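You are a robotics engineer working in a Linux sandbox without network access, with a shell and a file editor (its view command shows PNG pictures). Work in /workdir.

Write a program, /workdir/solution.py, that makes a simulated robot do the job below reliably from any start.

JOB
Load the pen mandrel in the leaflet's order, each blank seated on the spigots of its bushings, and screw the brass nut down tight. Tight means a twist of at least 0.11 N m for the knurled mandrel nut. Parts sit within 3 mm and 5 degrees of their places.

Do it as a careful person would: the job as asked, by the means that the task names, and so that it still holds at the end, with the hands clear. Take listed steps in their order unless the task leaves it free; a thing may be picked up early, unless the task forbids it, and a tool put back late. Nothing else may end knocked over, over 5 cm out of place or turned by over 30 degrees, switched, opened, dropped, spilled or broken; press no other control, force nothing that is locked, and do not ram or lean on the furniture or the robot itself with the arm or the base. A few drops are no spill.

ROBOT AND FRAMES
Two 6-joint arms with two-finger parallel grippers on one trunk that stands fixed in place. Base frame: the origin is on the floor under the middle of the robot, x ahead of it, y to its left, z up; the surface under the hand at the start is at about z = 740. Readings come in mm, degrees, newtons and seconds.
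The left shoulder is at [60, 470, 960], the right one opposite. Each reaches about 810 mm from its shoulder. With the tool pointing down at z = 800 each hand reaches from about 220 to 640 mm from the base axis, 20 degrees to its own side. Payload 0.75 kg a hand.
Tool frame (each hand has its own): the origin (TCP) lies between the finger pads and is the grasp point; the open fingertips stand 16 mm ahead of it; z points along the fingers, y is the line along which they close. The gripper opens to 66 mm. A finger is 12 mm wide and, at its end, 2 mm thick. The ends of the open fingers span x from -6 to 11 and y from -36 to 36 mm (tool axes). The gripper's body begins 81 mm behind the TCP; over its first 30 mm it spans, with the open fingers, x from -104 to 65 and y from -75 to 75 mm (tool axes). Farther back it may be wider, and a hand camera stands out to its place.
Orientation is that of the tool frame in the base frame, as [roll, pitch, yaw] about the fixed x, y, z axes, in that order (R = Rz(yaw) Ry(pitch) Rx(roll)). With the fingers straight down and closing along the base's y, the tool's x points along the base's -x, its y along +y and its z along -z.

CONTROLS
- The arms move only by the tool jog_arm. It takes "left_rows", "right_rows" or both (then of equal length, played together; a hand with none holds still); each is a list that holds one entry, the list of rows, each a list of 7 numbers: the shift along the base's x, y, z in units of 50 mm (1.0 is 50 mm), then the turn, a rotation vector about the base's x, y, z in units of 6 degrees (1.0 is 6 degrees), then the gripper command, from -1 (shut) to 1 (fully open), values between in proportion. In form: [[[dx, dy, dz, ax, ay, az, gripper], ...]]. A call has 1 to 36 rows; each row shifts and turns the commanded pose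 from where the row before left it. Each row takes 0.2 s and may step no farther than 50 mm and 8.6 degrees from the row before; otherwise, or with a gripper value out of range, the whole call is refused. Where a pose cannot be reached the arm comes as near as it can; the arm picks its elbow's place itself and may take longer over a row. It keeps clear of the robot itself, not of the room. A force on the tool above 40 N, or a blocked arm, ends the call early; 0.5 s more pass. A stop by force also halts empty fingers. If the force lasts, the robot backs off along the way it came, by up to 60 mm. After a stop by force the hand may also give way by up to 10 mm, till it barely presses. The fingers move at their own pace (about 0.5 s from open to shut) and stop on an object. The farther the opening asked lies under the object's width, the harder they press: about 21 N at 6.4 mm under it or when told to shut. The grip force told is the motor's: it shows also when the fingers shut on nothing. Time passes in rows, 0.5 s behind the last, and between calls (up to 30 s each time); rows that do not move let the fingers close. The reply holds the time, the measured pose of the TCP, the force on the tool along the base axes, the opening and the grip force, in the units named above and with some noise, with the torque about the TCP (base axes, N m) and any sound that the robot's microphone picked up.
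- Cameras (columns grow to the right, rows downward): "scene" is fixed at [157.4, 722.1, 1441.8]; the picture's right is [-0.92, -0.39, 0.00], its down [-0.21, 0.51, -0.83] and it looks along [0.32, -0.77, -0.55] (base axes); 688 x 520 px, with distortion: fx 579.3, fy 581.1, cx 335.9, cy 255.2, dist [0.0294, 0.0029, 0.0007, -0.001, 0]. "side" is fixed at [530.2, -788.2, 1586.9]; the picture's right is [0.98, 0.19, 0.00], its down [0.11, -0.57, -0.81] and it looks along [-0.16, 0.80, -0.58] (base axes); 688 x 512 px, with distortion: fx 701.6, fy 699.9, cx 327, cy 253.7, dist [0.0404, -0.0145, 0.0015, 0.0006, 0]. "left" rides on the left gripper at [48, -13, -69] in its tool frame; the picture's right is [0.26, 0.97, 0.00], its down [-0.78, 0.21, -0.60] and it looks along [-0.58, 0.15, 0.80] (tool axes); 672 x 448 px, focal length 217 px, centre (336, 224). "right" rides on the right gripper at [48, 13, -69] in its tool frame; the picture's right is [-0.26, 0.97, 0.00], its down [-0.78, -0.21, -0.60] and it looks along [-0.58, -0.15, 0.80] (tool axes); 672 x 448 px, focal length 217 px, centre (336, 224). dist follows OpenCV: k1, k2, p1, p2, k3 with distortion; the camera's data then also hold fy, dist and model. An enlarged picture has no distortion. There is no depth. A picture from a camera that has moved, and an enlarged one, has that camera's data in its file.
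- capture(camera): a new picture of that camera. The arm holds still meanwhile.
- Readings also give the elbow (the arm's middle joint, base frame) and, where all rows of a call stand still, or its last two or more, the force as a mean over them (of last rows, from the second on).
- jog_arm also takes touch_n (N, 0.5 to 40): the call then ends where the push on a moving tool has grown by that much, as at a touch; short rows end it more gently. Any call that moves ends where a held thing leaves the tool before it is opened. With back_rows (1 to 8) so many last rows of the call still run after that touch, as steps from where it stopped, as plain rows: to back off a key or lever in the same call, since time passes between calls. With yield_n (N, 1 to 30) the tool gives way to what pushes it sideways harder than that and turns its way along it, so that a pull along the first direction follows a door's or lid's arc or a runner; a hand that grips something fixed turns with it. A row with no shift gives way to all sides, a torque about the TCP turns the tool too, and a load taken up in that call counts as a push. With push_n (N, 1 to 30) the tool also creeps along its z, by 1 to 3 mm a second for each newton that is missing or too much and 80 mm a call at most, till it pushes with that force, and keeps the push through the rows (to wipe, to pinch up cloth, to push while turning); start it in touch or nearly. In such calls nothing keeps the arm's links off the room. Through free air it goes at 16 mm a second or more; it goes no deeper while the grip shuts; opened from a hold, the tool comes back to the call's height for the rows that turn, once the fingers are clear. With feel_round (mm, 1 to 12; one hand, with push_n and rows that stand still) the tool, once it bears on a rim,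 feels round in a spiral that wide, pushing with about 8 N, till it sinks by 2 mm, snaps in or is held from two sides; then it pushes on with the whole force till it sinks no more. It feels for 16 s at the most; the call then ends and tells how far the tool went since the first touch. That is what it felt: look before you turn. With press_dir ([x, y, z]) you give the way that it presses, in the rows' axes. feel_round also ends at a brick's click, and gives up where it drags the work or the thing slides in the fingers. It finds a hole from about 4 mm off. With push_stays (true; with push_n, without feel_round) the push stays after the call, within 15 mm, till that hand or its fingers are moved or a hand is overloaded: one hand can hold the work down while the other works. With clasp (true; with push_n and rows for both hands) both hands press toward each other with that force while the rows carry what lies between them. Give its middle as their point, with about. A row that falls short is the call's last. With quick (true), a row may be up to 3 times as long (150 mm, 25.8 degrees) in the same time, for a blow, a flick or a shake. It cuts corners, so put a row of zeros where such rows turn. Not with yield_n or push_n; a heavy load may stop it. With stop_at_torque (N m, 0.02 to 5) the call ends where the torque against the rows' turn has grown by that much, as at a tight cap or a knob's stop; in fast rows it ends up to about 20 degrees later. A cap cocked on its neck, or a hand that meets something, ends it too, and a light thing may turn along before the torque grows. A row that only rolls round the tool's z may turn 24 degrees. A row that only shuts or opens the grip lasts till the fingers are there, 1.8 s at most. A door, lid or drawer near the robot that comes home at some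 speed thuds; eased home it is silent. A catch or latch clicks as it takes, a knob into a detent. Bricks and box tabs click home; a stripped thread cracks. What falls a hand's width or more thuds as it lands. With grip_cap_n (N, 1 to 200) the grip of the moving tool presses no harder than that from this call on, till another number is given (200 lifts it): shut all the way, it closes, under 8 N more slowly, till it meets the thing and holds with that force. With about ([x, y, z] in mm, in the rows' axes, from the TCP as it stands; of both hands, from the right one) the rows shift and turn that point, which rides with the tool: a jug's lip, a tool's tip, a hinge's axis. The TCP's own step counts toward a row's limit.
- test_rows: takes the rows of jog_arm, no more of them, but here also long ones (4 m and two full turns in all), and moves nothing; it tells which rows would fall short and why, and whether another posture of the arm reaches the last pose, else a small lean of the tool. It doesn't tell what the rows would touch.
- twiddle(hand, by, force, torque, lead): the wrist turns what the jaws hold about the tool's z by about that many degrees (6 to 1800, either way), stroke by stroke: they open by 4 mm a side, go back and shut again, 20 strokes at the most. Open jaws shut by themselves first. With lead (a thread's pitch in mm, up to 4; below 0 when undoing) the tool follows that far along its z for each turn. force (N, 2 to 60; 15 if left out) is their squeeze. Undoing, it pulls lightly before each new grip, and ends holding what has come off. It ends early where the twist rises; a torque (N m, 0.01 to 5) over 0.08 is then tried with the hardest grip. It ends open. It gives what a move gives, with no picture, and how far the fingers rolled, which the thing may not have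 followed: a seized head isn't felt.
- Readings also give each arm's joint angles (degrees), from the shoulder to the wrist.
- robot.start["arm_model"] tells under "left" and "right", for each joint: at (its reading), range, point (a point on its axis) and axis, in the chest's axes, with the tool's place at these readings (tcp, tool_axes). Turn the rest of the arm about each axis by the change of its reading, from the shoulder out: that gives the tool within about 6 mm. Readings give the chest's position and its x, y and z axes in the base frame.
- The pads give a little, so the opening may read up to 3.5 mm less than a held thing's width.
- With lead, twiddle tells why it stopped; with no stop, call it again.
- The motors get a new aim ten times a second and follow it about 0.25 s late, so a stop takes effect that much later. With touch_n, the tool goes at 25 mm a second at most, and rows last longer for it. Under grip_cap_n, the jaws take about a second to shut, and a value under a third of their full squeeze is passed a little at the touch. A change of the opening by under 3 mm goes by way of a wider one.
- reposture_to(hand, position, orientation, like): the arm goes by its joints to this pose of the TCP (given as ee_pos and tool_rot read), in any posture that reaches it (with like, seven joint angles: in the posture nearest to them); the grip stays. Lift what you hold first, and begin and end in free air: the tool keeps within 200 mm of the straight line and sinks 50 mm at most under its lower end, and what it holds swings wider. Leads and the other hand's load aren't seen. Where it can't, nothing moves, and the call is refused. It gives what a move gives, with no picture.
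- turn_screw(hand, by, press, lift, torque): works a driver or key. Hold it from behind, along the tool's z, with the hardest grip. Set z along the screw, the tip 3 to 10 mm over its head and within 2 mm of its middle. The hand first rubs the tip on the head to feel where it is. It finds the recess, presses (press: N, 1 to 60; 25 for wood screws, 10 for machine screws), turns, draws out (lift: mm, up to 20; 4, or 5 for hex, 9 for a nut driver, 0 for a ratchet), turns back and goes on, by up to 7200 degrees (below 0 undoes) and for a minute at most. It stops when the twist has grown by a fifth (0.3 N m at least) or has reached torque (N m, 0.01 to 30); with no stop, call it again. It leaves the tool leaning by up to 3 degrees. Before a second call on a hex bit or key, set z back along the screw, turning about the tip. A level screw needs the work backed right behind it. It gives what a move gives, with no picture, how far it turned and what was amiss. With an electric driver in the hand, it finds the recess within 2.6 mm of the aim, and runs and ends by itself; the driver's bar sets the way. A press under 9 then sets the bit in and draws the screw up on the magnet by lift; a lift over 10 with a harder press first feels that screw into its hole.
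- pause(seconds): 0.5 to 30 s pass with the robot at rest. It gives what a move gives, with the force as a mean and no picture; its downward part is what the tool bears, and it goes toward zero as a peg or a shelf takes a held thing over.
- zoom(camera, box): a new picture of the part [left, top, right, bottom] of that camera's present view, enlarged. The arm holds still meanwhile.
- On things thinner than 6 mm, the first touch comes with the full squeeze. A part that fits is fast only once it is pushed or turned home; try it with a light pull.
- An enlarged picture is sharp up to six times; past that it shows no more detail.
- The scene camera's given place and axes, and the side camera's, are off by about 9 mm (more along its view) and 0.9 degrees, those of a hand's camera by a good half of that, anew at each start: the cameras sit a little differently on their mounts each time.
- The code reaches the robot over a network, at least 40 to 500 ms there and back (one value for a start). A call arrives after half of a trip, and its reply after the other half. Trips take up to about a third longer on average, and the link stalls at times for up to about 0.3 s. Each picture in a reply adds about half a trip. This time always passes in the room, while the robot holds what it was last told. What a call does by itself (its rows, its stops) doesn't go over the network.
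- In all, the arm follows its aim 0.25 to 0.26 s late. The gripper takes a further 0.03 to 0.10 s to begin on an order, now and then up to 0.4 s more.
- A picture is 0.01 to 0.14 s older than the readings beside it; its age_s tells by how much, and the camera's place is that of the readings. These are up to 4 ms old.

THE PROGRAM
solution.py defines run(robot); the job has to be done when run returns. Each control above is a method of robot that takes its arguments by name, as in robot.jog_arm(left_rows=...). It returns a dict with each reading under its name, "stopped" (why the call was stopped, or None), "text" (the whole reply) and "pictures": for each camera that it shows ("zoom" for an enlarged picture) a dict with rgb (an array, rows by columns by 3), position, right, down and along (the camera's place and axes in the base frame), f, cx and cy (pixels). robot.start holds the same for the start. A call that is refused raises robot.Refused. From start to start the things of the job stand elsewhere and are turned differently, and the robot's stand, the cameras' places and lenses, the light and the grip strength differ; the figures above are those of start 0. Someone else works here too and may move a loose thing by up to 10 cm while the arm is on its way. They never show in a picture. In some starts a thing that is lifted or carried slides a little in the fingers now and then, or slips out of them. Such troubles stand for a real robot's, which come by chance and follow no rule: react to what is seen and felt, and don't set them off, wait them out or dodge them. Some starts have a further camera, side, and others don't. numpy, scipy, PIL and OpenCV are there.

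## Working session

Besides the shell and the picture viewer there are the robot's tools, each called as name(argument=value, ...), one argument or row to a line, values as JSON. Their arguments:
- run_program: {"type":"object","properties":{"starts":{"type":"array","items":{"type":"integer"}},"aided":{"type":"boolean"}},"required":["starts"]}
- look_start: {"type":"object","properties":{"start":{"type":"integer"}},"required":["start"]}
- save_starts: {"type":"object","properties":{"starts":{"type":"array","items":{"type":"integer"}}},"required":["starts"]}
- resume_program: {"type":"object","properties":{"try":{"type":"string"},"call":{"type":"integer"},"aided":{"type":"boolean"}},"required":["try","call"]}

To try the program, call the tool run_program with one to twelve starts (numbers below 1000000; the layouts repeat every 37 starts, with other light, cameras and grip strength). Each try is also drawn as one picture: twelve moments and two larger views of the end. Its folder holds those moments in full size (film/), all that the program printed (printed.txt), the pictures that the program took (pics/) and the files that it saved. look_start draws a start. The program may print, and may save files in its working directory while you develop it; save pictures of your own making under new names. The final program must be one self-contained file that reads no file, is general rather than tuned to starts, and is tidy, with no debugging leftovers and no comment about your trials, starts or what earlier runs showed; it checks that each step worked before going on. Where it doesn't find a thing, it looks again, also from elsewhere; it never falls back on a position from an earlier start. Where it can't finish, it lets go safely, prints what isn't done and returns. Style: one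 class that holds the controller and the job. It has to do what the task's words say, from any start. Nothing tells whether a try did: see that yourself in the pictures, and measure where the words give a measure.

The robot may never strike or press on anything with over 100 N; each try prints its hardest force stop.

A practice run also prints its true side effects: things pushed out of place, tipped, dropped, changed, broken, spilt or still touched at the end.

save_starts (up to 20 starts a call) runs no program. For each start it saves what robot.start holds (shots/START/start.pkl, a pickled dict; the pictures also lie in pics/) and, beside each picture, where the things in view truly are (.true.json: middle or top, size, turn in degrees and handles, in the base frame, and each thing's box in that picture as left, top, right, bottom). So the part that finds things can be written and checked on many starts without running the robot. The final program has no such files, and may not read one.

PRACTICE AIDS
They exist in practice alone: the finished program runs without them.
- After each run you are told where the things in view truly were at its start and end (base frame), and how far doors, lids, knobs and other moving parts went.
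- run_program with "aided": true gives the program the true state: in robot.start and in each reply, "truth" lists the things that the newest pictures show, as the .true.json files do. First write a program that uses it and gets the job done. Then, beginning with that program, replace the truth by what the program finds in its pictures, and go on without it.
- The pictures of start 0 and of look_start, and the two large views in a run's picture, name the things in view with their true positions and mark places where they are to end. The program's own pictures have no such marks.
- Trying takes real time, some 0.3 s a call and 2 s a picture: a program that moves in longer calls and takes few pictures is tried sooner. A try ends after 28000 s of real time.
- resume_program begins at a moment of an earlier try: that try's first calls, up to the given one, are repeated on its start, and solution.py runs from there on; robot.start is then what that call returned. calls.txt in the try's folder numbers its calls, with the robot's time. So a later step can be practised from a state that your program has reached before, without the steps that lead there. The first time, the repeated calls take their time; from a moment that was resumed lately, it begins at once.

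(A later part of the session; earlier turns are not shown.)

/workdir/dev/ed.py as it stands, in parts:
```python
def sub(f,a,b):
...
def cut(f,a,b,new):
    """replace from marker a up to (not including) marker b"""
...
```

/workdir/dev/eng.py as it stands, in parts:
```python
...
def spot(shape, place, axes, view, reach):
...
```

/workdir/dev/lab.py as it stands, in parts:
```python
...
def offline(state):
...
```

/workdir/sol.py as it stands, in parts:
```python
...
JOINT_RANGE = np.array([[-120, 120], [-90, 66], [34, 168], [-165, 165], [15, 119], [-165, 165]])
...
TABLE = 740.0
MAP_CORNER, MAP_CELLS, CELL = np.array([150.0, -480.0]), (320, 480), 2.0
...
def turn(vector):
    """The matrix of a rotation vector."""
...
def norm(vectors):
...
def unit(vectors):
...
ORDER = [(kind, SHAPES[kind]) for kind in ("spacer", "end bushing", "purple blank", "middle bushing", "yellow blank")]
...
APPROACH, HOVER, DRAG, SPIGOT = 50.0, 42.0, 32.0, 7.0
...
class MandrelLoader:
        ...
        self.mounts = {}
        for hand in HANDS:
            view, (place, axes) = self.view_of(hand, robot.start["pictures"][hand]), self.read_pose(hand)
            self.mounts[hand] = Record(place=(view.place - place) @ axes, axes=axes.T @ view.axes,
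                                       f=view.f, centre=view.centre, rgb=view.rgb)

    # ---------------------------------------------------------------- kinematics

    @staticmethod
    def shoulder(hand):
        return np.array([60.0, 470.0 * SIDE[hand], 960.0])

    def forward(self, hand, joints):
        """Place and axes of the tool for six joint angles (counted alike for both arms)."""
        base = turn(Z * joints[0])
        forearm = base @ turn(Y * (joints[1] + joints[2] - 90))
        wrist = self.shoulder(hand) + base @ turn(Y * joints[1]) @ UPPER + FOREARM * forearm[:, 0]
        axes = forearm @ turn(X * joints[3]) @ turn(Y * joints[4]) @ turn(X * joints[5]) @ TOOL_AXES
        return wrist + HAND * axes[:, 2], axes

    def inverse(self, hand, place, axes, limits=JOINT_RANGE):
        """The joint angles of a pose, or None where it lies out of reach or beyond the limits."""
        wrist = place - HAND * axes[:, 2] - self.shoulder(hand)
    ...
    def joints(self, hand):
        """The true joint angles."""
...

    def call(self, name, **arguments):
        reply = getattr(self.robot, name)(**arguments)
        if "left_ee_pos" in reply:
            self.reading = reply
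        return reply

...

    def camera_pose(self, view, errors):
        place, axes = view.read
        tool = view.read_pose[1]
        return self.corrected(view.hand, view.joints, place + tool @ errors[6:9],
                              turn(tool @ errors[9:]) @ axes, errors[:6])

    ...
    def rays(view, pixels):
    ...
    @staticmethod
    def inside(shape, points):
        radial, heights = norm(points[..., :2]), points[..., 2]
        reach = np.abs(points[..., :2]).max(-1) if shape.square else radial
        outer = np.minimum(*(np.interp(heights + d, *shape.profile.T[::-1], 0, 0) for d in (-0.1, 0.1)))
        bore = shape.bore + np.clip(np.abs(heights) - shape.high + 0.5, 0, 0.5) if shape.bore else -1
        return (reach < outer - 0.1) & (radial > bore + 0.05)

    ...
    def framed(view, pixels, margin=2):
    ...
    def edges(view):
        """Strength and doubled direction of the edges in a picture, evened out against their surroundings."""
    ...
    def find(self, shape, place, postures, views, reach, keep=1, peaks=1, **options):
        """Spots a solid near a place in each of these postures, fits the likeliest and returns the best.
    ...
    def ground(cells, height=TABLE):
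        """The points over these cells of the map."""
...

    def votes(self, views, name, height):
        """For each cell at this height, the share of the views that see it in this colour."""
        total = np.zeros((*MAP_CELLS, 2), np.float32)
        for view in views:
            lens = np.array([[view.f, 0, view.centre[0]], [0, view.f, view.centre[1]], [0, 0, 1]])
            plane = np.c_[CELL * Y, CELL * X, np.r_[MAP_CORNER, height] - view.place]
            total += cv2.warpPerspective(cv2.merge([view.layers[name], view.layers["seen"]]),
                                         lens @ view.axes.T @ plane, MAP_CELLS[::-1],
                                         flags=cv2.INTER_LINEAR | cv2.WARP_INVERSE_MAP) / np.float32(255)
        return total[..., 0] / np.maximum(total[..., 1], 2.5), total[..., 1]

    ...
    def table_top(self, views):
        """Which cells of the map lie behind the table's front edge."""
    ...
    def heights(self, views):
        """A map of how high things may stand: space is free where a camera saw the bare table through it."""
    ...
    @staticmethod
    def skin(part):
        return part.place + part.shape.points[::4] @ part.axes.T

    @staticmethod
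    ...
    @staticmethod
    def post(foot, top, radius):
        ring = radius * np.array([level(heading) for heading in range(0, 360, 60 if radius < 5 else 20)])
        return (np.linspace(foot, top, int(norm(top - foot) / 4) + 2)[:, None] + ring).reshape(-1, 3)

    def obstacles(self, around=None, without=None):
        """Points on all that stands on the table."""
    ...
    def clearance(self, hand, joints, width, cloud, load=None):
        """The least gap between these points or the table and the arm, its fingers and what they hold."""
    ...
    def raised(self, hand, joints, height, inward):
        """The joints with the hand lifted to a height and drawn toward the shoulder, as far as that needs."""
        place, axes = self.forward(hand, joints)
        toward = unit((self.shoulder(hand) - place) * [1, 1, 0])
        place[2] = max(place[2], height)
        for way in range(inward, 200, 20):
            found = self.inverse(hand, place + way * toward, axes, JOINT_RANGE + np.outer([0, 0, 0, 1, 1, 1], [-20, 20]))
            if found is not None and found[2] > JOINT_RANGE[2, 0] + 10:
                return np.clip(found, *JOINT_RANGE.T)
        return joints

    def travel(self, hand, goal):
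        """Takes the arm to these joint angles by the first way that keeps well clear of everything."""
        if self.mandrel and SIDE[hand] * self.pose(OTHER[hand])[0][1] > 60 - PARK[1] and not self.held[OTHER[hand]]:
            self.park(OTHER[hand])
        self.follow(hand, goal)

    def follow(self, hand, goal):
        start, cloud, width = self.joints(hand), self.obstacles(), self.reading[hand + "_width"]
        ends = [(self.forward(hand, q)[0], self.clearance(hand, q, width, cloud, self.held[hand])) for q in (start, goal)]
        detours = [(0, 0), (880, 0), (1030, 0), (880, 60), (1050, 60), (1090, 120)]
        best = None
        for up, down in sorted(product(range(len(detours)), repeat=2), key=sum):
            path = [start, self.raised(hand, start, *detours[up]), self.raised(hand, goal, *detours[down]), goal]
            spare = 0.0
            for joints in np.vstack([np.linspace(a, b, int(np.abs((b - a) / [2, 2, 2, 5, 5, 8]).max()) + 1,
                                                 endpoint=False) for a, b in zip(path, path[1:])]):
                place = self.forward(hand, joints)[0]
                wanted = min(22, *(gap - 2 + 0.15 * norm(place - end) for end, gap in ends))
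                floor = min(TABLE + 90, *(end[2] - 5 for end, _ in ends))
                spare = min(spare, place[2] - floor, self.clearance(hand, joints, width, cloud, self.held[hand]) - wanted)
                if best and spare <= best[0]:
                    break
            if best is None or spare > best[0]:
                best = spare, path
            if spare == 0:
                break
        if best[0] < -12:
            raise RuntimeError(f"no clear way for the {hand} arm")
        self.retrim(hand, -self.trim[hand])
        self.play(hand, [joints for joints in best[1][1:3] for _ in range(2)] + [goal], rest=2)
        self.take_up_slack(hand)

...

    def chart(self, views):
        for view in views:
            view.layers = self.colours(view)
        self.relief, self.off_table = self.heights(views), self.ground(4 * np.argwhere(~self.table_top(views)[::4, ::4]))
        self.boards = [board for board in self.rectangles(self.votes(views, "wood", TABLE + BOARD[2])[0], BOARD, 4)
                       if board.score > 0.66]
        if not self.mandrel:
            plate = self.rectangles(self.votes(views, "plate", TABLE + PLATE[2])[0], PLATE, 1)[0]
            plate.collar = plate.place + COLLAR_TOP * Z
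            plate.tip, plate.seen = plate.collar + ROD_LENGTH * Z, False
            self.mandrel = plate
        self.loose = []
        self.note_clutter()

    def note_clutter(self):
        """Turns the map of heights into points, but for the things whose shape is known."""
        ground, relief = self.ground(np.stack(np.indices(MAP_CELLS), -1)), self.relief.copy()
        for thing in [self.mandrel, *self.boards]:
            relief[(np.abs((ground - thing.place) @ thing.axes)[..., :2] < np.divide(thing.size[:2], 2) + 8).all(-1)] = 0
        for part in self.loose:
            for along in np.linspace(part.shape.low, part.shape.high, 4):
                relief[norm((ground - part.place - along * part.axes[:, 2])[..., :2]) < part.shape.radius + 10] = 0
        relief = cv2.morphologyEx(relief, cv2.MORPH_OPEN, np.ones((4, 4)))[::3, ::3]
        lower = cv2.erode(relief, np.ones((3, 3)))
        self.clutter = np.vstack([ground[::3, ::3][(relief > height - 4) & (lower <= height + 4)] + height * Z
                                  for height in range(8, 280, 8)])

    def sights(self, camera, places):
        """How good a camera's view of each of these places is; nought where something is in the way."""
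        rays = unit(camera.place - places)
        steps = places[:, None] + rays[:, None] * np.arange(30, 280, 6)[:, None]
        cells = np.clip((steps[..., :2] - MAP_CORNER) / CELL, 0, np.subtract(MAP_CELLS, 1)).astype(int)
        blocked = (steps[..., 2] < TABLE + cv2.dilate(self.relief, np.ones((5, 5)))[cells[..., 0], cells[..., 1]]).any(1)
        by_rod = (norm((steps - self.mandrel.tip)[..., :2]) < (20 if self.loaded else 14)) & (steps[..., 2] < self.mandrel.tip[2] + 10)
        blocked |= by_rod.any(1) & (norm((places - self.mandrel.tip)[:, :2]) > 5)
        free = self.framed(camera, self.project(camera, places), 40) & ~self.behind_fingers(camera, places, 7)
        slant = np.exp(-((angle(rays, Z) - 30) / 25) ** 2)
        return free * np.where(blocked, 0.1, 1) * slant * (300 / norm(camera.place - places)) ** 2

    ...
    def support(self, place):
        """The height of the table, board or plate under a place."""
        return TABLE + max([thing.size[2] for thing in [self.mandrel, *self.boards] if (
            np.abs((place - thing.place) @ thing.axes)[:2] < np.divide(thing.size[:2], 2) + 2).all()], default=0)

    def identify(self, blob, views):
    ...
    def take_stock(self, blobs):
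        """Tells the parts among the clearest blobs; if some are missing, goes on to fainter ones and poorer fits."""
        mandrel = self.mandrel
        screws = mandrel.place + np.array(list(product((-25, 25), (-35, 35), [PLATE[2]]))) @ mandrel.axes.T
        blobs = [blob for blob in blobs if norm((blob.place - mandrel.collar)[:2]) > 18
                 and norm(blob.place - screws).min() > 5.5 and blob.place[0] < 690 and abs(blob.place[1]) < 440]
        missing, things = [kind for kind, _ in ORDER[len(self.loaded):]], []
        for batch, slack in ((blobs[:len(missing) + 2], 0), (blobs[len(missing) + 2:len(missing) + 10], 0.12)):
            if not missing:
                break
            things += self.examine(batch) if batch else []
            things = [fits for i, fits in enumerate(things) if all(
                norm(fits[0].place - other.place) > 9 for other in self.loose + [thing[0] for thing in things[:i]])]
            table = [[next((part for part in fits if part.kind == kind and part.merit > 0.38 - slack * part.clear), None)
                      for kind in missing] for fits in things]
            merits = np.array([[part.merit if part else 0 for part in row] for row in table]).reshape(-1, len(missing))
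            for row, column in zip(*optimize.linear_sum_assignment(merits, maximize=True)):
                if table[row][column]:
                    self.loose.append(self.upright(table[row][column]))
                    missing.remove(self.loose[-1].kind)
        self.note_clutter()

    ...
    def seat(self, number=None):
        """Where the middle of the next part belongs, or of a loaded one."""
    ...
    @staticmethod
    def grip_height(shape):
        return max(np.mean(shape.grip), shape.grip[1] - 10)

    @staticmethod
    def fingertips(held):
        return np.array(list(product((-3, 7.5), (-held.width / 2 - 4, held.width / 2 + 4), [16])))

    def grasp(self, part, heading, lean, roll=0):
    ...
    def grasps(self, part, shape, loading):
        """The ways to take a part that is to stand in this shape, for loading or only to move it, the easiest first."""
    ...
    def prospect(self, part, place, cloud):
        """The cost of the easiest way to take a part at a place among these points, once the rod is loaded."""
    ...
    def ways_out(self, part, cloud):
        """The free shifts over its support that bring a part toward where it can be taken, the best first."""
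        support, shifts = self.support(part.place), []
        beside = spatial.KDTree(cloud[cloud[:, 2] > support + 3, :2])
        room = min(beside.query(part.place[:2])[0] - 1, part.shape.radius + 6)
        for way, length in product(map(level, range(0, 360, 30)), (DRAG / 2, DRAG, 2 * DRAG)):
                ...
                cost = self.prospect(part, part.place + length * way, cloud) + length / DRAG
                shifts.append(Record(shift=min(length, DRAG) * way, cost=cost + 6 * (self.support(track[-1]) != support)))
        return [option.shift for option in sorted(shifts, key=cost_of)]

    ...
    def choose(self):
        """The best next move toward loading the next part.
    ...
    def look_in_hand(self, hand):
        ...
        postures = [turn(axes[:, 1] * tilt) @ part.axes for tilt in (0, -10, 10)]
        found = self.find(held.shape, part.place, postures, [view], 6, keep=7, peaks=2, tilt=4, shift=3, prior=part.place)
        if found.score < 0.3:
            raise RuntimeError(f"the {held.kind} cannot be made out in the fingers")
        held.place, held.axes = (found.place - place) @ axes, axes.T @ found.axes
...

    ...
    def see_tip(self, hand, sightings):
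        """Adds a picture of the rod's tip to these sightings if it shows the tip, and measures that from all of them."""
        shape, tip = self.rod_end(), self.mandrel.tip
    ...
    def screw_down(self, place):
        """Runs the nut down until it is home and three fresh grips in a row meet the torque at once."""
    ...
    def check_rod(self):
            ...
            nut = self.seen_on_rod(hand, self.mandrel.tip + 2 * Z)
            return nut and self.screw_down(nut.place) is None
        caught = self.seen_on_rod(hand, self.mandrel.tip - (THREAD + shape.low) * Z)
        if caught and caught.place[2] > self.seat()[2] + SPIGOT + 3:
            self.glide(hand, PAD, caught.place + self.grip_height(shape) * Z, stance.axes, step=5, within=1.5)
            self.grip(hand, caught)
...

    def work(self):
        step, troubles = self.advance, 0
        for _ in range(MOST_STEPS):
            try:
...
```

```bash
cd /workdir/dev && python3 - <<'E'
from ed import *
sub('60_room.py','''        place[2] = max(place[2], height)
        for way in range(inward, 200, 20):
            found = self.inverse(hand, place + way * toward, axes, JOINT_RANGE + np.outer([0, 0, 0, 1, 1, 1], [-20, 20]))
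''','''        place[2], limits = max(place[2], height), JOINT_RANGE + np.outer([0, 0, 0, 1, 1, 1], [-20, 20])
        for way in range(inward, 200, 20):
            found = self.inverse(hand, place + way * toward, axes, limits)
''')
sub('60_room.py','''"""Takes the arm to these joint angles by the first way that keeps well clear of everything."""''','''"""Takes the arm to these joint angles, with the other arm out of its way."""''')
sub('60_room.py','''        start, cloud, width = self.joints(hand), self.obstacles(), self.reading[hand + "_width"]
        ends = [(self.forward(hand, q)[0], self.clearance(hand, q, width, cloud, self.held[hand])) for q in (start, goal)]
''','''        """Takes the arm to these joint angles by the first way that keeps well clear of everything."""
        start, cloud, width, load = self.joints(hand), self.obstacles(), self.reading[hand + "_width"], self.held[hand]
        ends = [(self.forward(hand, q)[0], self.clearance(hand, q, width, cloud, load)) for q in (start, goal)]
''')
sub('60_room.py','self.clearance(hand, joints, width, cloud, self.held[hand]) - wanted)','self.clearance(hand, joints, width, cloud, load) - wanted)')
sub('60_room.py','''    def skin(part):
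''','''    def skin(part):
        """Points on a part's edges."""
''')
sub('60_room.py','''    def post(foot, top, radius):
''','''    def post(foot, top, radius):
        """Points on a round post."""
''')
sub('70_stock.py','''    def chart(self, views):
''','''    def chart(self, views):
        """Maps the heights, the peg boards and, the first time, the mandrel's plate."""
''')
sub('70_stock.py','''        self.relief, self.off_table = self.heights(views), self.ground(4 * np.argwhere(~self.table_top(views)[::4, ::4]))
''','''        self.relief = self.heights(views)
        self.off_table = self.ground(4 * np.argwhere(~self.table_top(views)[::4, ::4]))
''')
sub('70_stock.py','''            relief[(np.abs((ground - thing.place) @ thing.axes)[..., :2] < np.divide(thing.size[:2], 2) + 8).all(-1)] = 0
''','''            relief[self.over(thing, ground, 8)] = 0
''')
sub('70_stock.py','''    def note_clutter(self):
''','''    @staticmethod
    def over(thing, points, margin):
        """Which of these points lie over a rectangular thing or within a margin of it."""
        return (np.abs((points - thing.place) @ thing.axes)[..., :2] < np.divide(thing.size[:2], 2) + margin).all(-1)

    def note_clutter(self):
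''')
sub('70_stock.py','''        return TABLE + max([thing.size[2] for thing in [self.mandrel, *self.boards] if (
            np.abs((place - thing.place) @ thing.axes)[:2] < np.divide(thing.size[:2], 2) + 2).all()], default=0)
''','''        things = [thing for thing in [self.mandrel, *self.boards] if self.over(thing, place, 2)]
        return TABLE + max((thing.size[2] for thing in things), default=0)
''')
cut('70_stock.py','''        rays = unit(camera.place - places)
''','''        free = self.framed(camera''','''        rays, tip = unit(camera.place - places), self.mandrel.tip
        steps = places[:, None] + rays[:, None] * np.arange(30, 280, 6)[:, None]
        cells = np.clip((steps[..., :2] - MAP_CORNER) / CELL, 0, np.subtract(MAP_CELLS, 1)).astype(int)
        tops = TABLE + cv2.dilate(self.relief, np.ones((5, 5)))[cells[..., 0], cells[..., 1]]
        by_rod = (norm((steps - tip)[..., :2]) < (20 if self.loaded else 14)) & (steps[..., 2] < tip[2] + 10)
        blocked = (steps[..., 2] < tops).any(1) | by_rod.any(1) & (norm((places - tip)[:, :2]) > 5)
''')
sub('70_stock.py','''            table = [[next((part for part in fits if part.kind == kind and part.merit > 0.38 - slack * part.clear), None)
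                      for kind in missing] for fits in things]
''','''            likely = [[part for part in fits if part.merit > 0.38 - slack * part.clear] for fits in things]
            table = [[next((part for part in fits if part.kind == kind), None) for kind in missing] for fits in likely]
''')
sub('75_plan.py','''                shifts.append(Record(shift=min(length, DRAG) * way, cost=cost + 6 * (self.support(track[-1]) != support)))
''','''                cost += 6 * (self.support(track[-1]) != support)
                shifts.append(Record(shift=min(length, DRAG) * way, cost=cost))
''')
sub('75_plan.py','''    def grip_height(shape):
''','''    def grip_height(shape):
        """Where along its axis a part is gripped."""
''')
sub('75_plan.py','''    def fingertips(held):
''','''    def fingertips(held):
        """The corners of the fingers' ends in the tool's frame."""
''')
sub('80_handle.py','''        found = self.find(held.shape, part.place, postures, [view], 6, keep=7, peaks=2, tilt=4, shift=3, prior=part.place)
''','''        found = self.find(held.shape, part.place, postures, [view], 6, keep=7, peaks=2, tilt=4, shift=3,
                          prior=part.place)
''')
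sub('80_handle.py','''"""Adds a picture of the rod's tip to these sightings if it shows the tip, and measures that from all of them."""''','''"""Adds a picture to these sightings if it shows the rod's tip, and measures the tip from all of them."""''')
sub('50_map.py','''    def votes(self, views, name, height):
        """For each cell at this height, the share of the views that see it in this colour."""''','''    @staticmethod
    def votes(views, name, height):
        """For each cell at this height, the share of the views that see it in this colour, and how many see it."""''')
sub('40_fit.py','''    def inside(shape, points):
''','''    def inside(shape, points):
        """Which of these points, given in a solid's own frame, lie within it."""
''')
sub('30_calib.py','''    def camera_pose(self, view, errors):
''','''    def camera_pose(self, view, errors):
        """A camera's true pose, given six joint offsets and its mount's shift and turn."""
''')
sub('85_nut.py','''    def work(self):
''','''    def work(self):
        """Loads part after part, recovers from troubles, clears the hands away and reports."""
''')
sub('85_nut.py','''            return nut and self.screw_down(nut.place) is None
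''','''            if nut:
                self.screw_down(nut.place)
            return bool(nut)
''')
sub('20_move.py','''    def call(self, name, **arguments):
''','''    def call(self, name, **arguments):
        """Calls a control of the robot and keeps its readings."""
''')
E
cd .. && python3 build.py && awk 'length>120{print FILENAME": "FNR": "length}' src/*.py; python3 -c "import sol"; tail -c 200 sol.py | cat -A | tail -3; cat dev/t44.py
```

```text
$
def run(robot):$
    MandrelLoader(robot).work()$
from lab import *
for st in sys.argv[1:]:
    m=offline('/workdir/runs/%s.pkl'%st)
    for k in range(4):
        t=time.time(); o=m.choose()
        if o.shift is not None: print('DRAG',o.part.kind,o.hand,o.shift,o.axes[:,2]*10,o.point,o.cost); o.part.place=o.part.place+o.shift; continue
        print(st,'  ',o.part.kind,o.part.place,o.hand,o.way,'%.2f'%o.cost,o.opening,o.spot and (o.spot.part.place,o.spot.part.axes[:,2]),'%.1fs'%(time.time()-t))
        if not o.spot: break
        m.loose=[p for p in m.loose if p is not o.source]+[o.spot.part]
```

```bash
cd /workdir/dev && python3 - <<'E' | cut -c1-200
from lab import *
import glob,re
S={}
for f in sorted(glob.glob('/workdir/runs/0[34]*_start*/state_s1.pkl')):
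    n=int(re.search(r'start(\d+)',f).group(1)); 
    try: m=offline(f)
    except Exception as e: continue
    if len(m.loose)==9 and hasattr(m,'off_table'): S[n%37]=f
pickle.dump(S,open('layouts.pkl','wb'))
for k,f in sorted(S.items()):
    m=offline(f)
    print(k,m.mandrel.tip[:2].round(),len(m.boards),' '.join('%s%d,%d%s'%(p.kind[0],p.place[0],p.place[1],('P' if m.support(p.place)>750 else '')+('|' if p.axes[2,2]>.9 else 'v' if p.axes[2,2]<-.9 else '-' if abs(p.axes[2,2])<.2 else '/')) for p in m.loose))
E
```

```text
1 [396. -30.] 3 s300,59| s475,-130| n485,-330| e356,-208Pv p474,198| y454,25| e509,184| w261,-194P| m392,-63|
2 [441.  21.] 3 m347,-23| e457,122| p351,71| y343,-233- n510,-51| s411,259| s527,-34- w274,-165P| e368,-142Pv
3 [453.  16.] 3 m323,44| s370,36| e573,208| s568,-85| p383,113| n336,-33| e423,-176Pv y501,8| w335,-136P|
4 [444. -32.] 3 s282,-40| e491,-83- m403,-77| y381,-234| e453,-156Pv w357,-165P| p571,-156| n335,-264| s338,-273|
5 [398.  70.] 3 m314,85| s374,10| e459,-127Pv e367,272| s476,284| y417,-29| p478,55- w364,-111P| n454,22|
6 [405. 114.] 3 s324,22| m528,136| e365,341| s414,354| n314,-127| p530,326| y420,21| w328,-42P| e422,-42Pv
7 [449.  15.] 3 s302,193| e522,109| n461,95| s398,13| e347,-125Pv m376,227| p399,81| y551,-162| w260,-86P|
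8 [394. -31.] 3 e237,-5| m258,-63| s347,-59| y275,-117| n302,-5| e355,-202Pv p503,-123| w265,-234P| s418,-24|
10 [400. 117.] 3 m365,194| s377,-130| s331,256| n505,49| p397,40| e524,286| e467,-40Pv y484,183| w372,-51P|
11 [400. 122.] 3 m520,-33| s318,154| e480,32| y310,93| p440,30| e344,-43Pv s309,271P| n415,226| w248,-49P|
12 [397. 117.] 3 m344,51| y328,206| s237,335| n402,-112| p420,36| e440,338| s346,-80| w311,-32P| e407,-32Pv
13 [402.  69.] 3 m472,57| s260,-30| e481,-5| s281,273| y369,-191| n463,-183| p511,78| e470,-94Pv w374,-105P|
14 [398. 123.] 3 e234,220- s417,-108| n308,71| s502,220| p502,351| e345,-45Pv y397,55| w249,-37P| m440,301|
15 [398.  70.] 3 m235,126| e323,314| s520,-151| e364,-62Pv y214,-95- p271,30| n483,104| w269,-71P| s518,278|
16 [399.  72.] 3 m290,1| s515,39| s355,40| y256,-94| n472,-21| p240,209- e455,-86Pv w359,-87P| e465,178P|
17 [553.  16.] 3 m410,48| s446,-203| n356,-159| y538,-214| e602,109| s585,254| e590,-134Pv p627,258| w494,-131P|
18 [ 403. -131.] 3 e364,-192| s346,-45| y341,-101| s416,72| n486,-131| p287,-64| m474,6P| e409,-285Pv w314,-307P|
19 [498.  67.] 3 s340,136| p421,138| m480,149- e563,279| y507,-266| n531,-87| s425,-83| w308,-56P| e402,-43Pv
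20 [444. 120.] 3 e302,167| n430,-127| m524,343| y527,-53| p315,211| s504,209| e446,11Pv w352,31P| s505,13P|
21 [450. 119.] 3 m576,117| s396,202| n488,-134| e507,106| y568,38| e518,-26Pv s553,318| p471,340| w420,-33P|
22 [400.  71.] 3 e301,82| s278,159| m458,318| y339,121| s450,65| n308,-6| p486,102| w303,-93P| e397,-116Pv
23 [394. 122.] 3 m366,194| e487,70| s238,114| y304,17- s355,-165| p309,205| w266,-50P| n251,151| e361,-40Pv
24 [401. 122.] 3 e335,185| s238,207| y350,-105| n323,63| m498,349| s441,70| e417,-26Pv w322,-14P| p478,97|
25 [443. 121.] 3 s423,204| y518,180| n475,-130| s377,-148| p526,33| m468,65| e447,-35Pv w352,-42P| e406,307P|
26 [ 397. -130.] 3 s474,-70| e521,-51| s288,-223| m412,-36| n349,-218| e364,-303Pv y467,-214| p461,-152| w272,-330P|
27 [393. -31.] 3 e347,-45| n514,58| y286,33| s455,-135| m291,205| p351,63| e388,-184Pv w292,-182P| s428,120P|
28 [454.  23.] 3 m344,18| s310,91| s464,266| n413,-49| e332,210| y500,112| p526,226| e500,-176Pv w404,-162P|
29 [392.  73.] 3 s498,-103| e452,139| n253,97| p323,48| s385,272| y443,-231| m445,176| e353,-36Pv w257,-30P|
30 [449. 116.] 3 s381,-120| e382,206| y310,-38| s533,70| e472,-21Pv m575,326| p391,341| n549,171| w378,2P|
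31 [406. -30.] 3 e515,151| s311,-247| m480,64| e336,-130Pv y465,-317| p358,192- n517,-81| w240,-141P| s377,-33|
32 [442. 123.] 3 e509,79| s354,96| s499,212| y373,-155| p427,166| m551,343| e396,-33Pv w307,-66P| n261,185|
33 [452.  71.] 3 e563,105| n379,-182| p331,91| y499,-12| m460,298| s306,126| e382,-74Pv w289,-100P| s469,249|
34 [395.  65.] 3 s280,-9| m517,-58| n282,93| e448,-117Pv s522,69| y370,-190- e465,301- p324,93- w351,-118P|
35 [403. 174.] 2 e316,162| s335,75| s475,-104| n230,40| y512,211| m273,316| p459,239| w361,-24P| e456,0Pv
36 [398.  72.] 3 e239,119| s335,-142| n309,69| y465,-208| s423,302| w294,-82P| p501,71| m427,44| e389,-82Pv
```

```bash
cd /workdir/dev && cat > synth.py <<'E'
from lab import *
import copy
S=pickle.load(open('/workdir/dev/layouts.pkl','rb'))
def scatter(seed):
    rng=np.random.default_rng(seed); k=sorted(S)[seed%len(S)]; m=offline(S[k]); parts=m.loose
    m.loose=[p for p in parts if p.kind=='washer' or p.kind=='end bushing' and p.axes[2,2]<-.9]
    for p in parts:
        if any(p is q for q in m.loose): continue
        cloud=m.obstacles()
        while True:
            xy=m.mandrel.tip[:2]+rng.uniform([-170,-300],[125,240])
            if xy[0]<215 or abs(xy[1])>355: continue
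            if rng.random()<.08 and p.kind!='nut': ax=turn(Z*rng.uniform(0,360))@turn(Y*90)
            else: ax=turn(Z*rng.uniform(0,90)*p.shape.square)
            p.axes=ax; p.place=np.r_[xy,0.]; sup=m.support(p.place); p.place[2]=sup-m.skin(p)[:,2].min()
            sk=m.skin(p)
            if any(m.support(q)!=sup for q in sk[::5]) or spatial.KDTree(m.off_table[:,:2]).query(xy)[0]<15: continue
            if spatial.KDTree(cloud[cloud[:,2]>sup+1,:2]).query(sk[:,:2])[0].min()>5: break
        m.loose.append(p)
    return m,k
def virtual(m,verbose=False):
    log=[]
    for step in range(30):
        try: o=m.choose()
        except Exception as e: return False,log+[('ERR',len(m.loaded),str(e))]
        if verbose: print(o.part.kind,o.hand,o.part.place,o.cost,o.shift,o.shift is None and o.spot and o.spot.part.place)
        if o.shift is not None: o.part.place=o.part.place+o.shift; log.append('D'+o.part.kind[0]); continue
        m.loose=[p for p in m.loose if p is not o.source]
        if o.spot: m.loose.append(o.spot.part); log.append('R%s%.0f'%(o.part.kind[0],o.cost)); continue
        log.append('%s%.0f'%(o.part.kind[0],o.cost))
        k,sh=ORDER[len(m.loaded)]; m.loaded.append(Record(kind=k,shape=sh,place=m.seat(),axes=m.mandrel.axes))
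        if len(m.loaded)==9: return True,log
    return False,log
if __name__=='__main__':
    for seed in range(*map(int,sys.argv[1:])):
        t=time.time(); m,k=scatter(seed); ok,log=virtual(m); print(seed,k,m.mandrel.tip[:2].round(),'OK' if ok else 'FAIL',' '.join(map(str,log)),'%.0fs'%(time.time()-t),flush=True)
E
export OMP_NUM_THREADS=1 OPENBLAS_NUM_THREADS=1; (timeout 560 python3 synth.py 0 200 2 > s0.txt 2>&1 & timeout 560 python3 synth.py 1 200 2 > s1.txt 2>&1; wait); cat s0.txt s1.txt | cut -c1-170 | head -60
```

```text
0 1 [396. -30.] OK Rp10 s1 e1 p0 m0 Ry3 y0 e1 s1 w0 n1 24s
2 3 [453.  16.] OK s2 e1 p0 m1 y0 e1 s1 w0 n2 20s
4 5 [398.  70.] OK s1 e2 p0 m0 y0 e1 s1 w0 Rn4 n0 46s
6 7 [449.  15.] OK s1 e1 p0 m0 y0 e1 s0 w0 n2 10s
8 10 [400. 117.] OK s1 e2 p0 m1 y0 e1 s0 w0 n0 13s
10 12 [397. 117.] OK s2 e1 p0 m1 y2 e0 s1 w0 n0 16s
12 14 [398. 123.] OK s1 e1 p1 m1 y0 e1 s2 w0 n0 15s
14 16 [399.  72.] OK s1 e3 p0 m1 y0 e0 s0 w0 Rn3 n0 32s
16 18 [ 403. -131.] OK s1 e2 p0 m0 Ry3 y0 e1 s1 w0 n0 22s
18 20 [444. 120.] OK s1 e1 p0 m1 y0 e1 Rs3 s0 w0 n1 18s
20 22 [400.  71.] OK s2 e1 p1 m2 y0 e1 s0 w0 n0 12s
22 24 [401. 122.] OK s1 e2 p0 m0 y2 e0 s2 w0 n0 21s
24 26 [ 397. -130.] OK s1 Re4 e1 p0 m0 Ry3 y0 e0 s2 w0 n0 30s
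26 28 [454.  23.] OK Rs7 s1 Re4 e1 p0 Rm6 m1 y0 e0 s2 w0 n2 61s
28 30 [449. 116.] OK s1 e2 p0 m0 Ry3 y0 e1 s0 w0 n0 16s
30 32 [442. 123.] OK s1 e1 p0 m0 y3 e0 s1 w0 n2 16s
32 34 [395.  65.] OK s1 e1 p0 m1 y0 e0 s0 w0 n3 17s
34 36 [398.  72.] OK s2 e1 p0 m0 y0 e1 s1 w0 n0 20s
36 2 [441.  21.] OK s1 e3 p0 m0 Ry4 y1 e1 s3 w1 n3 34s
38 4 [444. -32.] OK s1 e3 p0 m1 y0 e1 s1 w1 n2 19s
40 6 [405. 114.] OK Ry6 s1 e2 p0 m0 y1 e0 s4 w0 n0 35s
42 8 [394. -31.] OK s1 e1 p0 m0 y1 e0 s0 w0 n1 20s
44 11 [400. 122.] OK s1 e1 p0 m1 y1 e1 s1 w0 n1 16s
46 13 [402.  69.] OK s3 e2 p0 m0 y0 e1 s2 w0 n0 16s
1 2 [441.  21.] OK s1 e1 p0 m0 y0 e1 s1 w1 n2 20s
3 4 [444. -32.] OK s1 e1 p1 m0 y0 e1 s0 w1 n4 25s
5 6 [405. 114.] OK s1 e2 p0 m0 y0 e0 s1 w0 n1 22s
7 8 [394. -31.] OK s1 Re5 e1 p0 m0 y0 e0 s1 w0 n1 32s
9 11 [400. 122.] OK s2 e1 p0 m0 Ry3 y0 e1 s1 w0 Rn3 n0 19s
11 13 [402.  69.] OK s2 e1 p1 m0 y0 e1 s2 w0 n3 20s
13 15 [398.  70.] OK s1 e1 p0 m1 y0 e1 s0 w0 n0 11s
15 17 [553.  16.] OK s2 e2 Rp4 p1 m2 y2 e2 Rs6 s1 w1 n4 16s
17 19 [498.  67.] OK Rs4 s1 e1 Rp3 p0 m0 y0 e0 Rs3 s0 w0 Rn5 n2 25s
19 21 [450. 119.] OK s1 e1 Rp3 p0 m0 y1 e1 s0 w0 n1 26s
21 23 [394. 122.] OK s1 e1 p0 m0 y2 e0 s0 w0 Rn3 n0 31s
23 25 [443. 121.] OK s1 e1 Rp3 p0 m0 y0 e0 s1 w0 n2 28s
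25 27 [393. -31.] OK s1 e2 Rp4 p1 m0 y0 e0 s1 w0 Rn4 n1 71s
27 29 [392.  73.] OK s1 e1 p0 m1 y0 e0 Rs5 s1 w0 n3 30s
29 31 [406. -30.] OK s1 e1 p1 m0 y2 e0 s0 w0 n2 13s
31 33 [452.  71.] OK Rm6 s1 e2 p2 m0 y2 e1 s0 w0 Rn3 n1 19s
33 35 [403. 174.] OK s1 e1 p0 m0 y0 e1 s1 w0 Rn3 n0 17s
35 1 [396. -30.] OK s1 e2 p0 m1 y0 e1 s0 w0 n1 28s
37 3 [453.  16.] OK s2 Re4 e1 p0 m0 y1 e1 s0 w0 n2 26s
39 5 [398.  70.] OK s1 e1 p0 m0 y3 e1 s0 w0 n1 16s
41 7 [449.  15.] OK s1 e1 p1 m0 y0 e1 s0 w0 n2 15s
43 10 [400. 117.] OK s1 e1 p2 m3 y0 e1 s2 w0 n0 22s
45 12 [397. 117.] OK s1 e2 p0 m0 y0 e0 s0 w0 n1 24s
```

```bash
cd /workdir/dev && python3 - <<'E'
s=open('synth.py').read()
s=s.replace("parts=m.loose\n","""parts=m.loose
    if seed>=1000:
        d=np.r_[rng.choice([400,450,500,550],p=[.3,.3,.25,.15]),rng.choice([-180,-130,-80,-30,20,70,120,170]),0]-m.mandrel.tip*[1,1,0]
        for t in [*m.boards,*parts,m.mandrel]: t.place=t.place+d
        m.mandrel.tip=m.mandrel.tip+d; m.mandrel.collar=m.mandrel.collar+d; m.clutter=m.clutter+d
        m.clutter=m.clutter[m.clutter[:,0]>215]
""")
s=s.replace("            if xy[0]<215","            if seed>=1000 and rng.random()<.45: xy=m.mandrel.tip[:2]+rng.uniform(-95,95,2)\n            if xy[0]<215")
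open('synth.py','w').write(s)
E
export OMP_NUM_THREADS=1 OPENBLAS_NUM_THREADS=1; (timeout 1500 python3 synth.py 1000 1200 2 > s0.txt 2>&1 & timeout 1500 python3 synth.py 1001 1200 2 > s1.txt 2>&1; wait); cat s0.txt s1.txt | wc -l; cat s0.txt s1.txt | grep -v " OK " | cut -c1-200 | head -40
```

```text
Still running in the background as job /tmp/bash_jobs.1000/dbcad2fb69d6 (pid 14006).
```

```bash
cd /workdir/dev; cat s0.txt s1.txt | wc -l; cat s0.txt s1.txt | grep -v " OK " | cut -c1-200 | head -40; echo; cat s0.txt s1.txt | grep " OK .*D" | cut -c1-170 | head -20
```

```text
60
1032 19 [550.  20.] FAIL Ds s3 Re3 e1 p2 m1 Ry4 y2 e1 ('ERR', 6, 'the spacer lies where neither hand can take it') 120s
1034 21 [550. 120.] FAIL s1 e1 p0 m0 y0 Re9 e0 ('ERR', 6, 'the spacer lies where neither hand can take it') 182s
1056 7 [ 550. -130.] FAIL s1 Re4 e1 p0 m0 y1 e1 s0 w0 ('ERR', 8, 'the nut lies where neither hand can take it') 64s
1060 12 [550.  20.] FAIL s3 e1 p2 m1 Rn10 ('ERR', 4, 'the yellow blank lies where neither hand can take it') 32s
1017 3 [550. -30.] FAIL Dp Dy Dy Dy Dy Dy Dy Dy Dy Dy Dy Dy Dy Dy Dy Dy Dy Dy Dy Dy Dy Dy Dy Dy Dy Dy Dy Dy Dy Dy 287s
1025 12 [500.  70.] FAIL Rn6 s6 e1 Rp3 p0 Rm4 m1 y0 Re3 e0 ('ERR', 6, 'the spacer lies where neither hand can take it') 160s
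1041 28 [550. -80.] FAIL s1 Re4 e1 p0 m1 y0 Re6 e1 s0 w0 ('ERR', 8, 'the nut lies where neither hand can take it') 107s

1006 28 [ 450. -130.] OK Ds s1 e2 p0 m0 y0 e0 Rn4 s1 w0 n0 96s
1022 8 [400. -80.] OK s1 Re6 e1 p1 m2 y0 Rw3 De Re6 e1 s0 w0 n0 65s
1028 15 [500. 170.] OK Dp Dp Rp4 s1 e3 p1 Rm3 m0 y0 e1 s0 w0 n0 46s
1040 27 [ 500. -180.] OK De Re4 Dy s1 e1 p0 m0 y0 e0 s0 w0 n2 62s
1044 31 [400. 120.] OK s2 Re6 e1 p0 m1 y0 De Re19 e1 Rs5 s1 w0 n0 80s
1062 14 [500.  70.] OK Dp s1 Re5 e1 p0 Dn m0 Ry3 y0 e2 s0 w0 n2 117s
1001 23 [500. 120.] OK Rs5 Dy s1 e2 p0 m0 y0 e1 Rs6 s1 w0 n4 64s
1029 16 [ 500. -180.] OK Dy s1 e1 p0 m0 y0 e0 s0 w0 n0 31s
1033 20 [500. -30.] OK De s2 e2 p2 m1 y1 e1 Ds s1 w0 n2 45s
1039 26 [ 550. -180.] OK Dy Ry11 s1 e2 p0 m0 y0 e0 s0 w0 n1 32s
1045 32 [ 500. -130.] OK Dp De s1 Re5 e1 p0 m0 y0 Re5 e1 s1 w0 Rn5 n1 70s
```

```bash
cd /workdir/dev; cat > t70.py <<'E'
from synth import *
for seed,kind in ((1032,'spacer'),(1034,'spacer'),(1056,'nut'),(1060,'yellow blank'),(1017,'yellow blank'),(1025,'spacer'),(1041,'nut')):
    m,k=scatter(seed)
    for p in m.loose:
        if p.kind==kind:
            g=m.grasps(p,p.shape,False); cl=m.obstacles(without=p)
            print(seed,kind,p.place,'rel',(p.place-m.mandrel.tip)[:2],'up%.1f'%p.axes[2,2],'reach',[int(norm((p.place-m.shoulder(h))[:2])) for h in HANDS],'grasps',len(g),'prospect %.1f'%m.prospect(p,p.place,m.clutter),'%.1f'%m.prospect(p,p.place,cl),'gap%.0f'%spatial.KDTree(cl[cl[:,2]>745,:2]).query(p.place[:2])[0])
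E
python3 t70.py | cut -c1-170
```

```text
1032 spacer [674.  105.2 747. ] rel [124.   85.2] up1.0 reach [714, 841] grasps 0 prospect 20.0 20.0 gap51
1032 spacer [615.7  16.3 747. ] rel [65.7 -3.7] up1.0 reach [717, 738] grasps 0 prospect 20.0 20.0 gap49
1034 spacer [426.2  96.7 747. ] rel [-123.8  -23.3] up1.0 reach [522, 674] grasps 205 prospect 0.0 0.0 gap65
1034 spacer [623.2 101.6 747. ] rel [ 73.2 -18.4] up1.0 reach [672, 802] grasps 26 prospect 20.0 20.0 gap58
1056 nut [653.7  -3.4 748. ] rel [103.7 126.6] up1.0 reach [759, 755] grasps 0 prospect 20.0 20.0 gap20
1060 yellow blank [640.6   1.8 762. ] rel [ 90.6 -18.2] up1.0 reach [745, 748] grasps 0 prospect 20.0 20.0 gap56
1017 yellow blank [597.8   6.4 762. ] rel [47.8 36.4] up1.0 reach [710, 718] grasps 0 prospect 20.0 20.0 gap20
1025 spacer [623.5 -25.8 747. ] rel [123.5 -95.8] up1.0 reach [750, 717] grasps 0 prospect 20.0 20.0 gap43
1025 spacer [537.5   5.6 747.5] rel [ 37.5 -64.4] up0.0 reach [666, 673] grasps 16 prospect 1.0 2.8 gap23
1041 nut [627.4 -55.2 748. ] rel [77.4 24.8] up1.0 reach [773, 702] grasps 2 prospect 20.0 20.0 gap52
```

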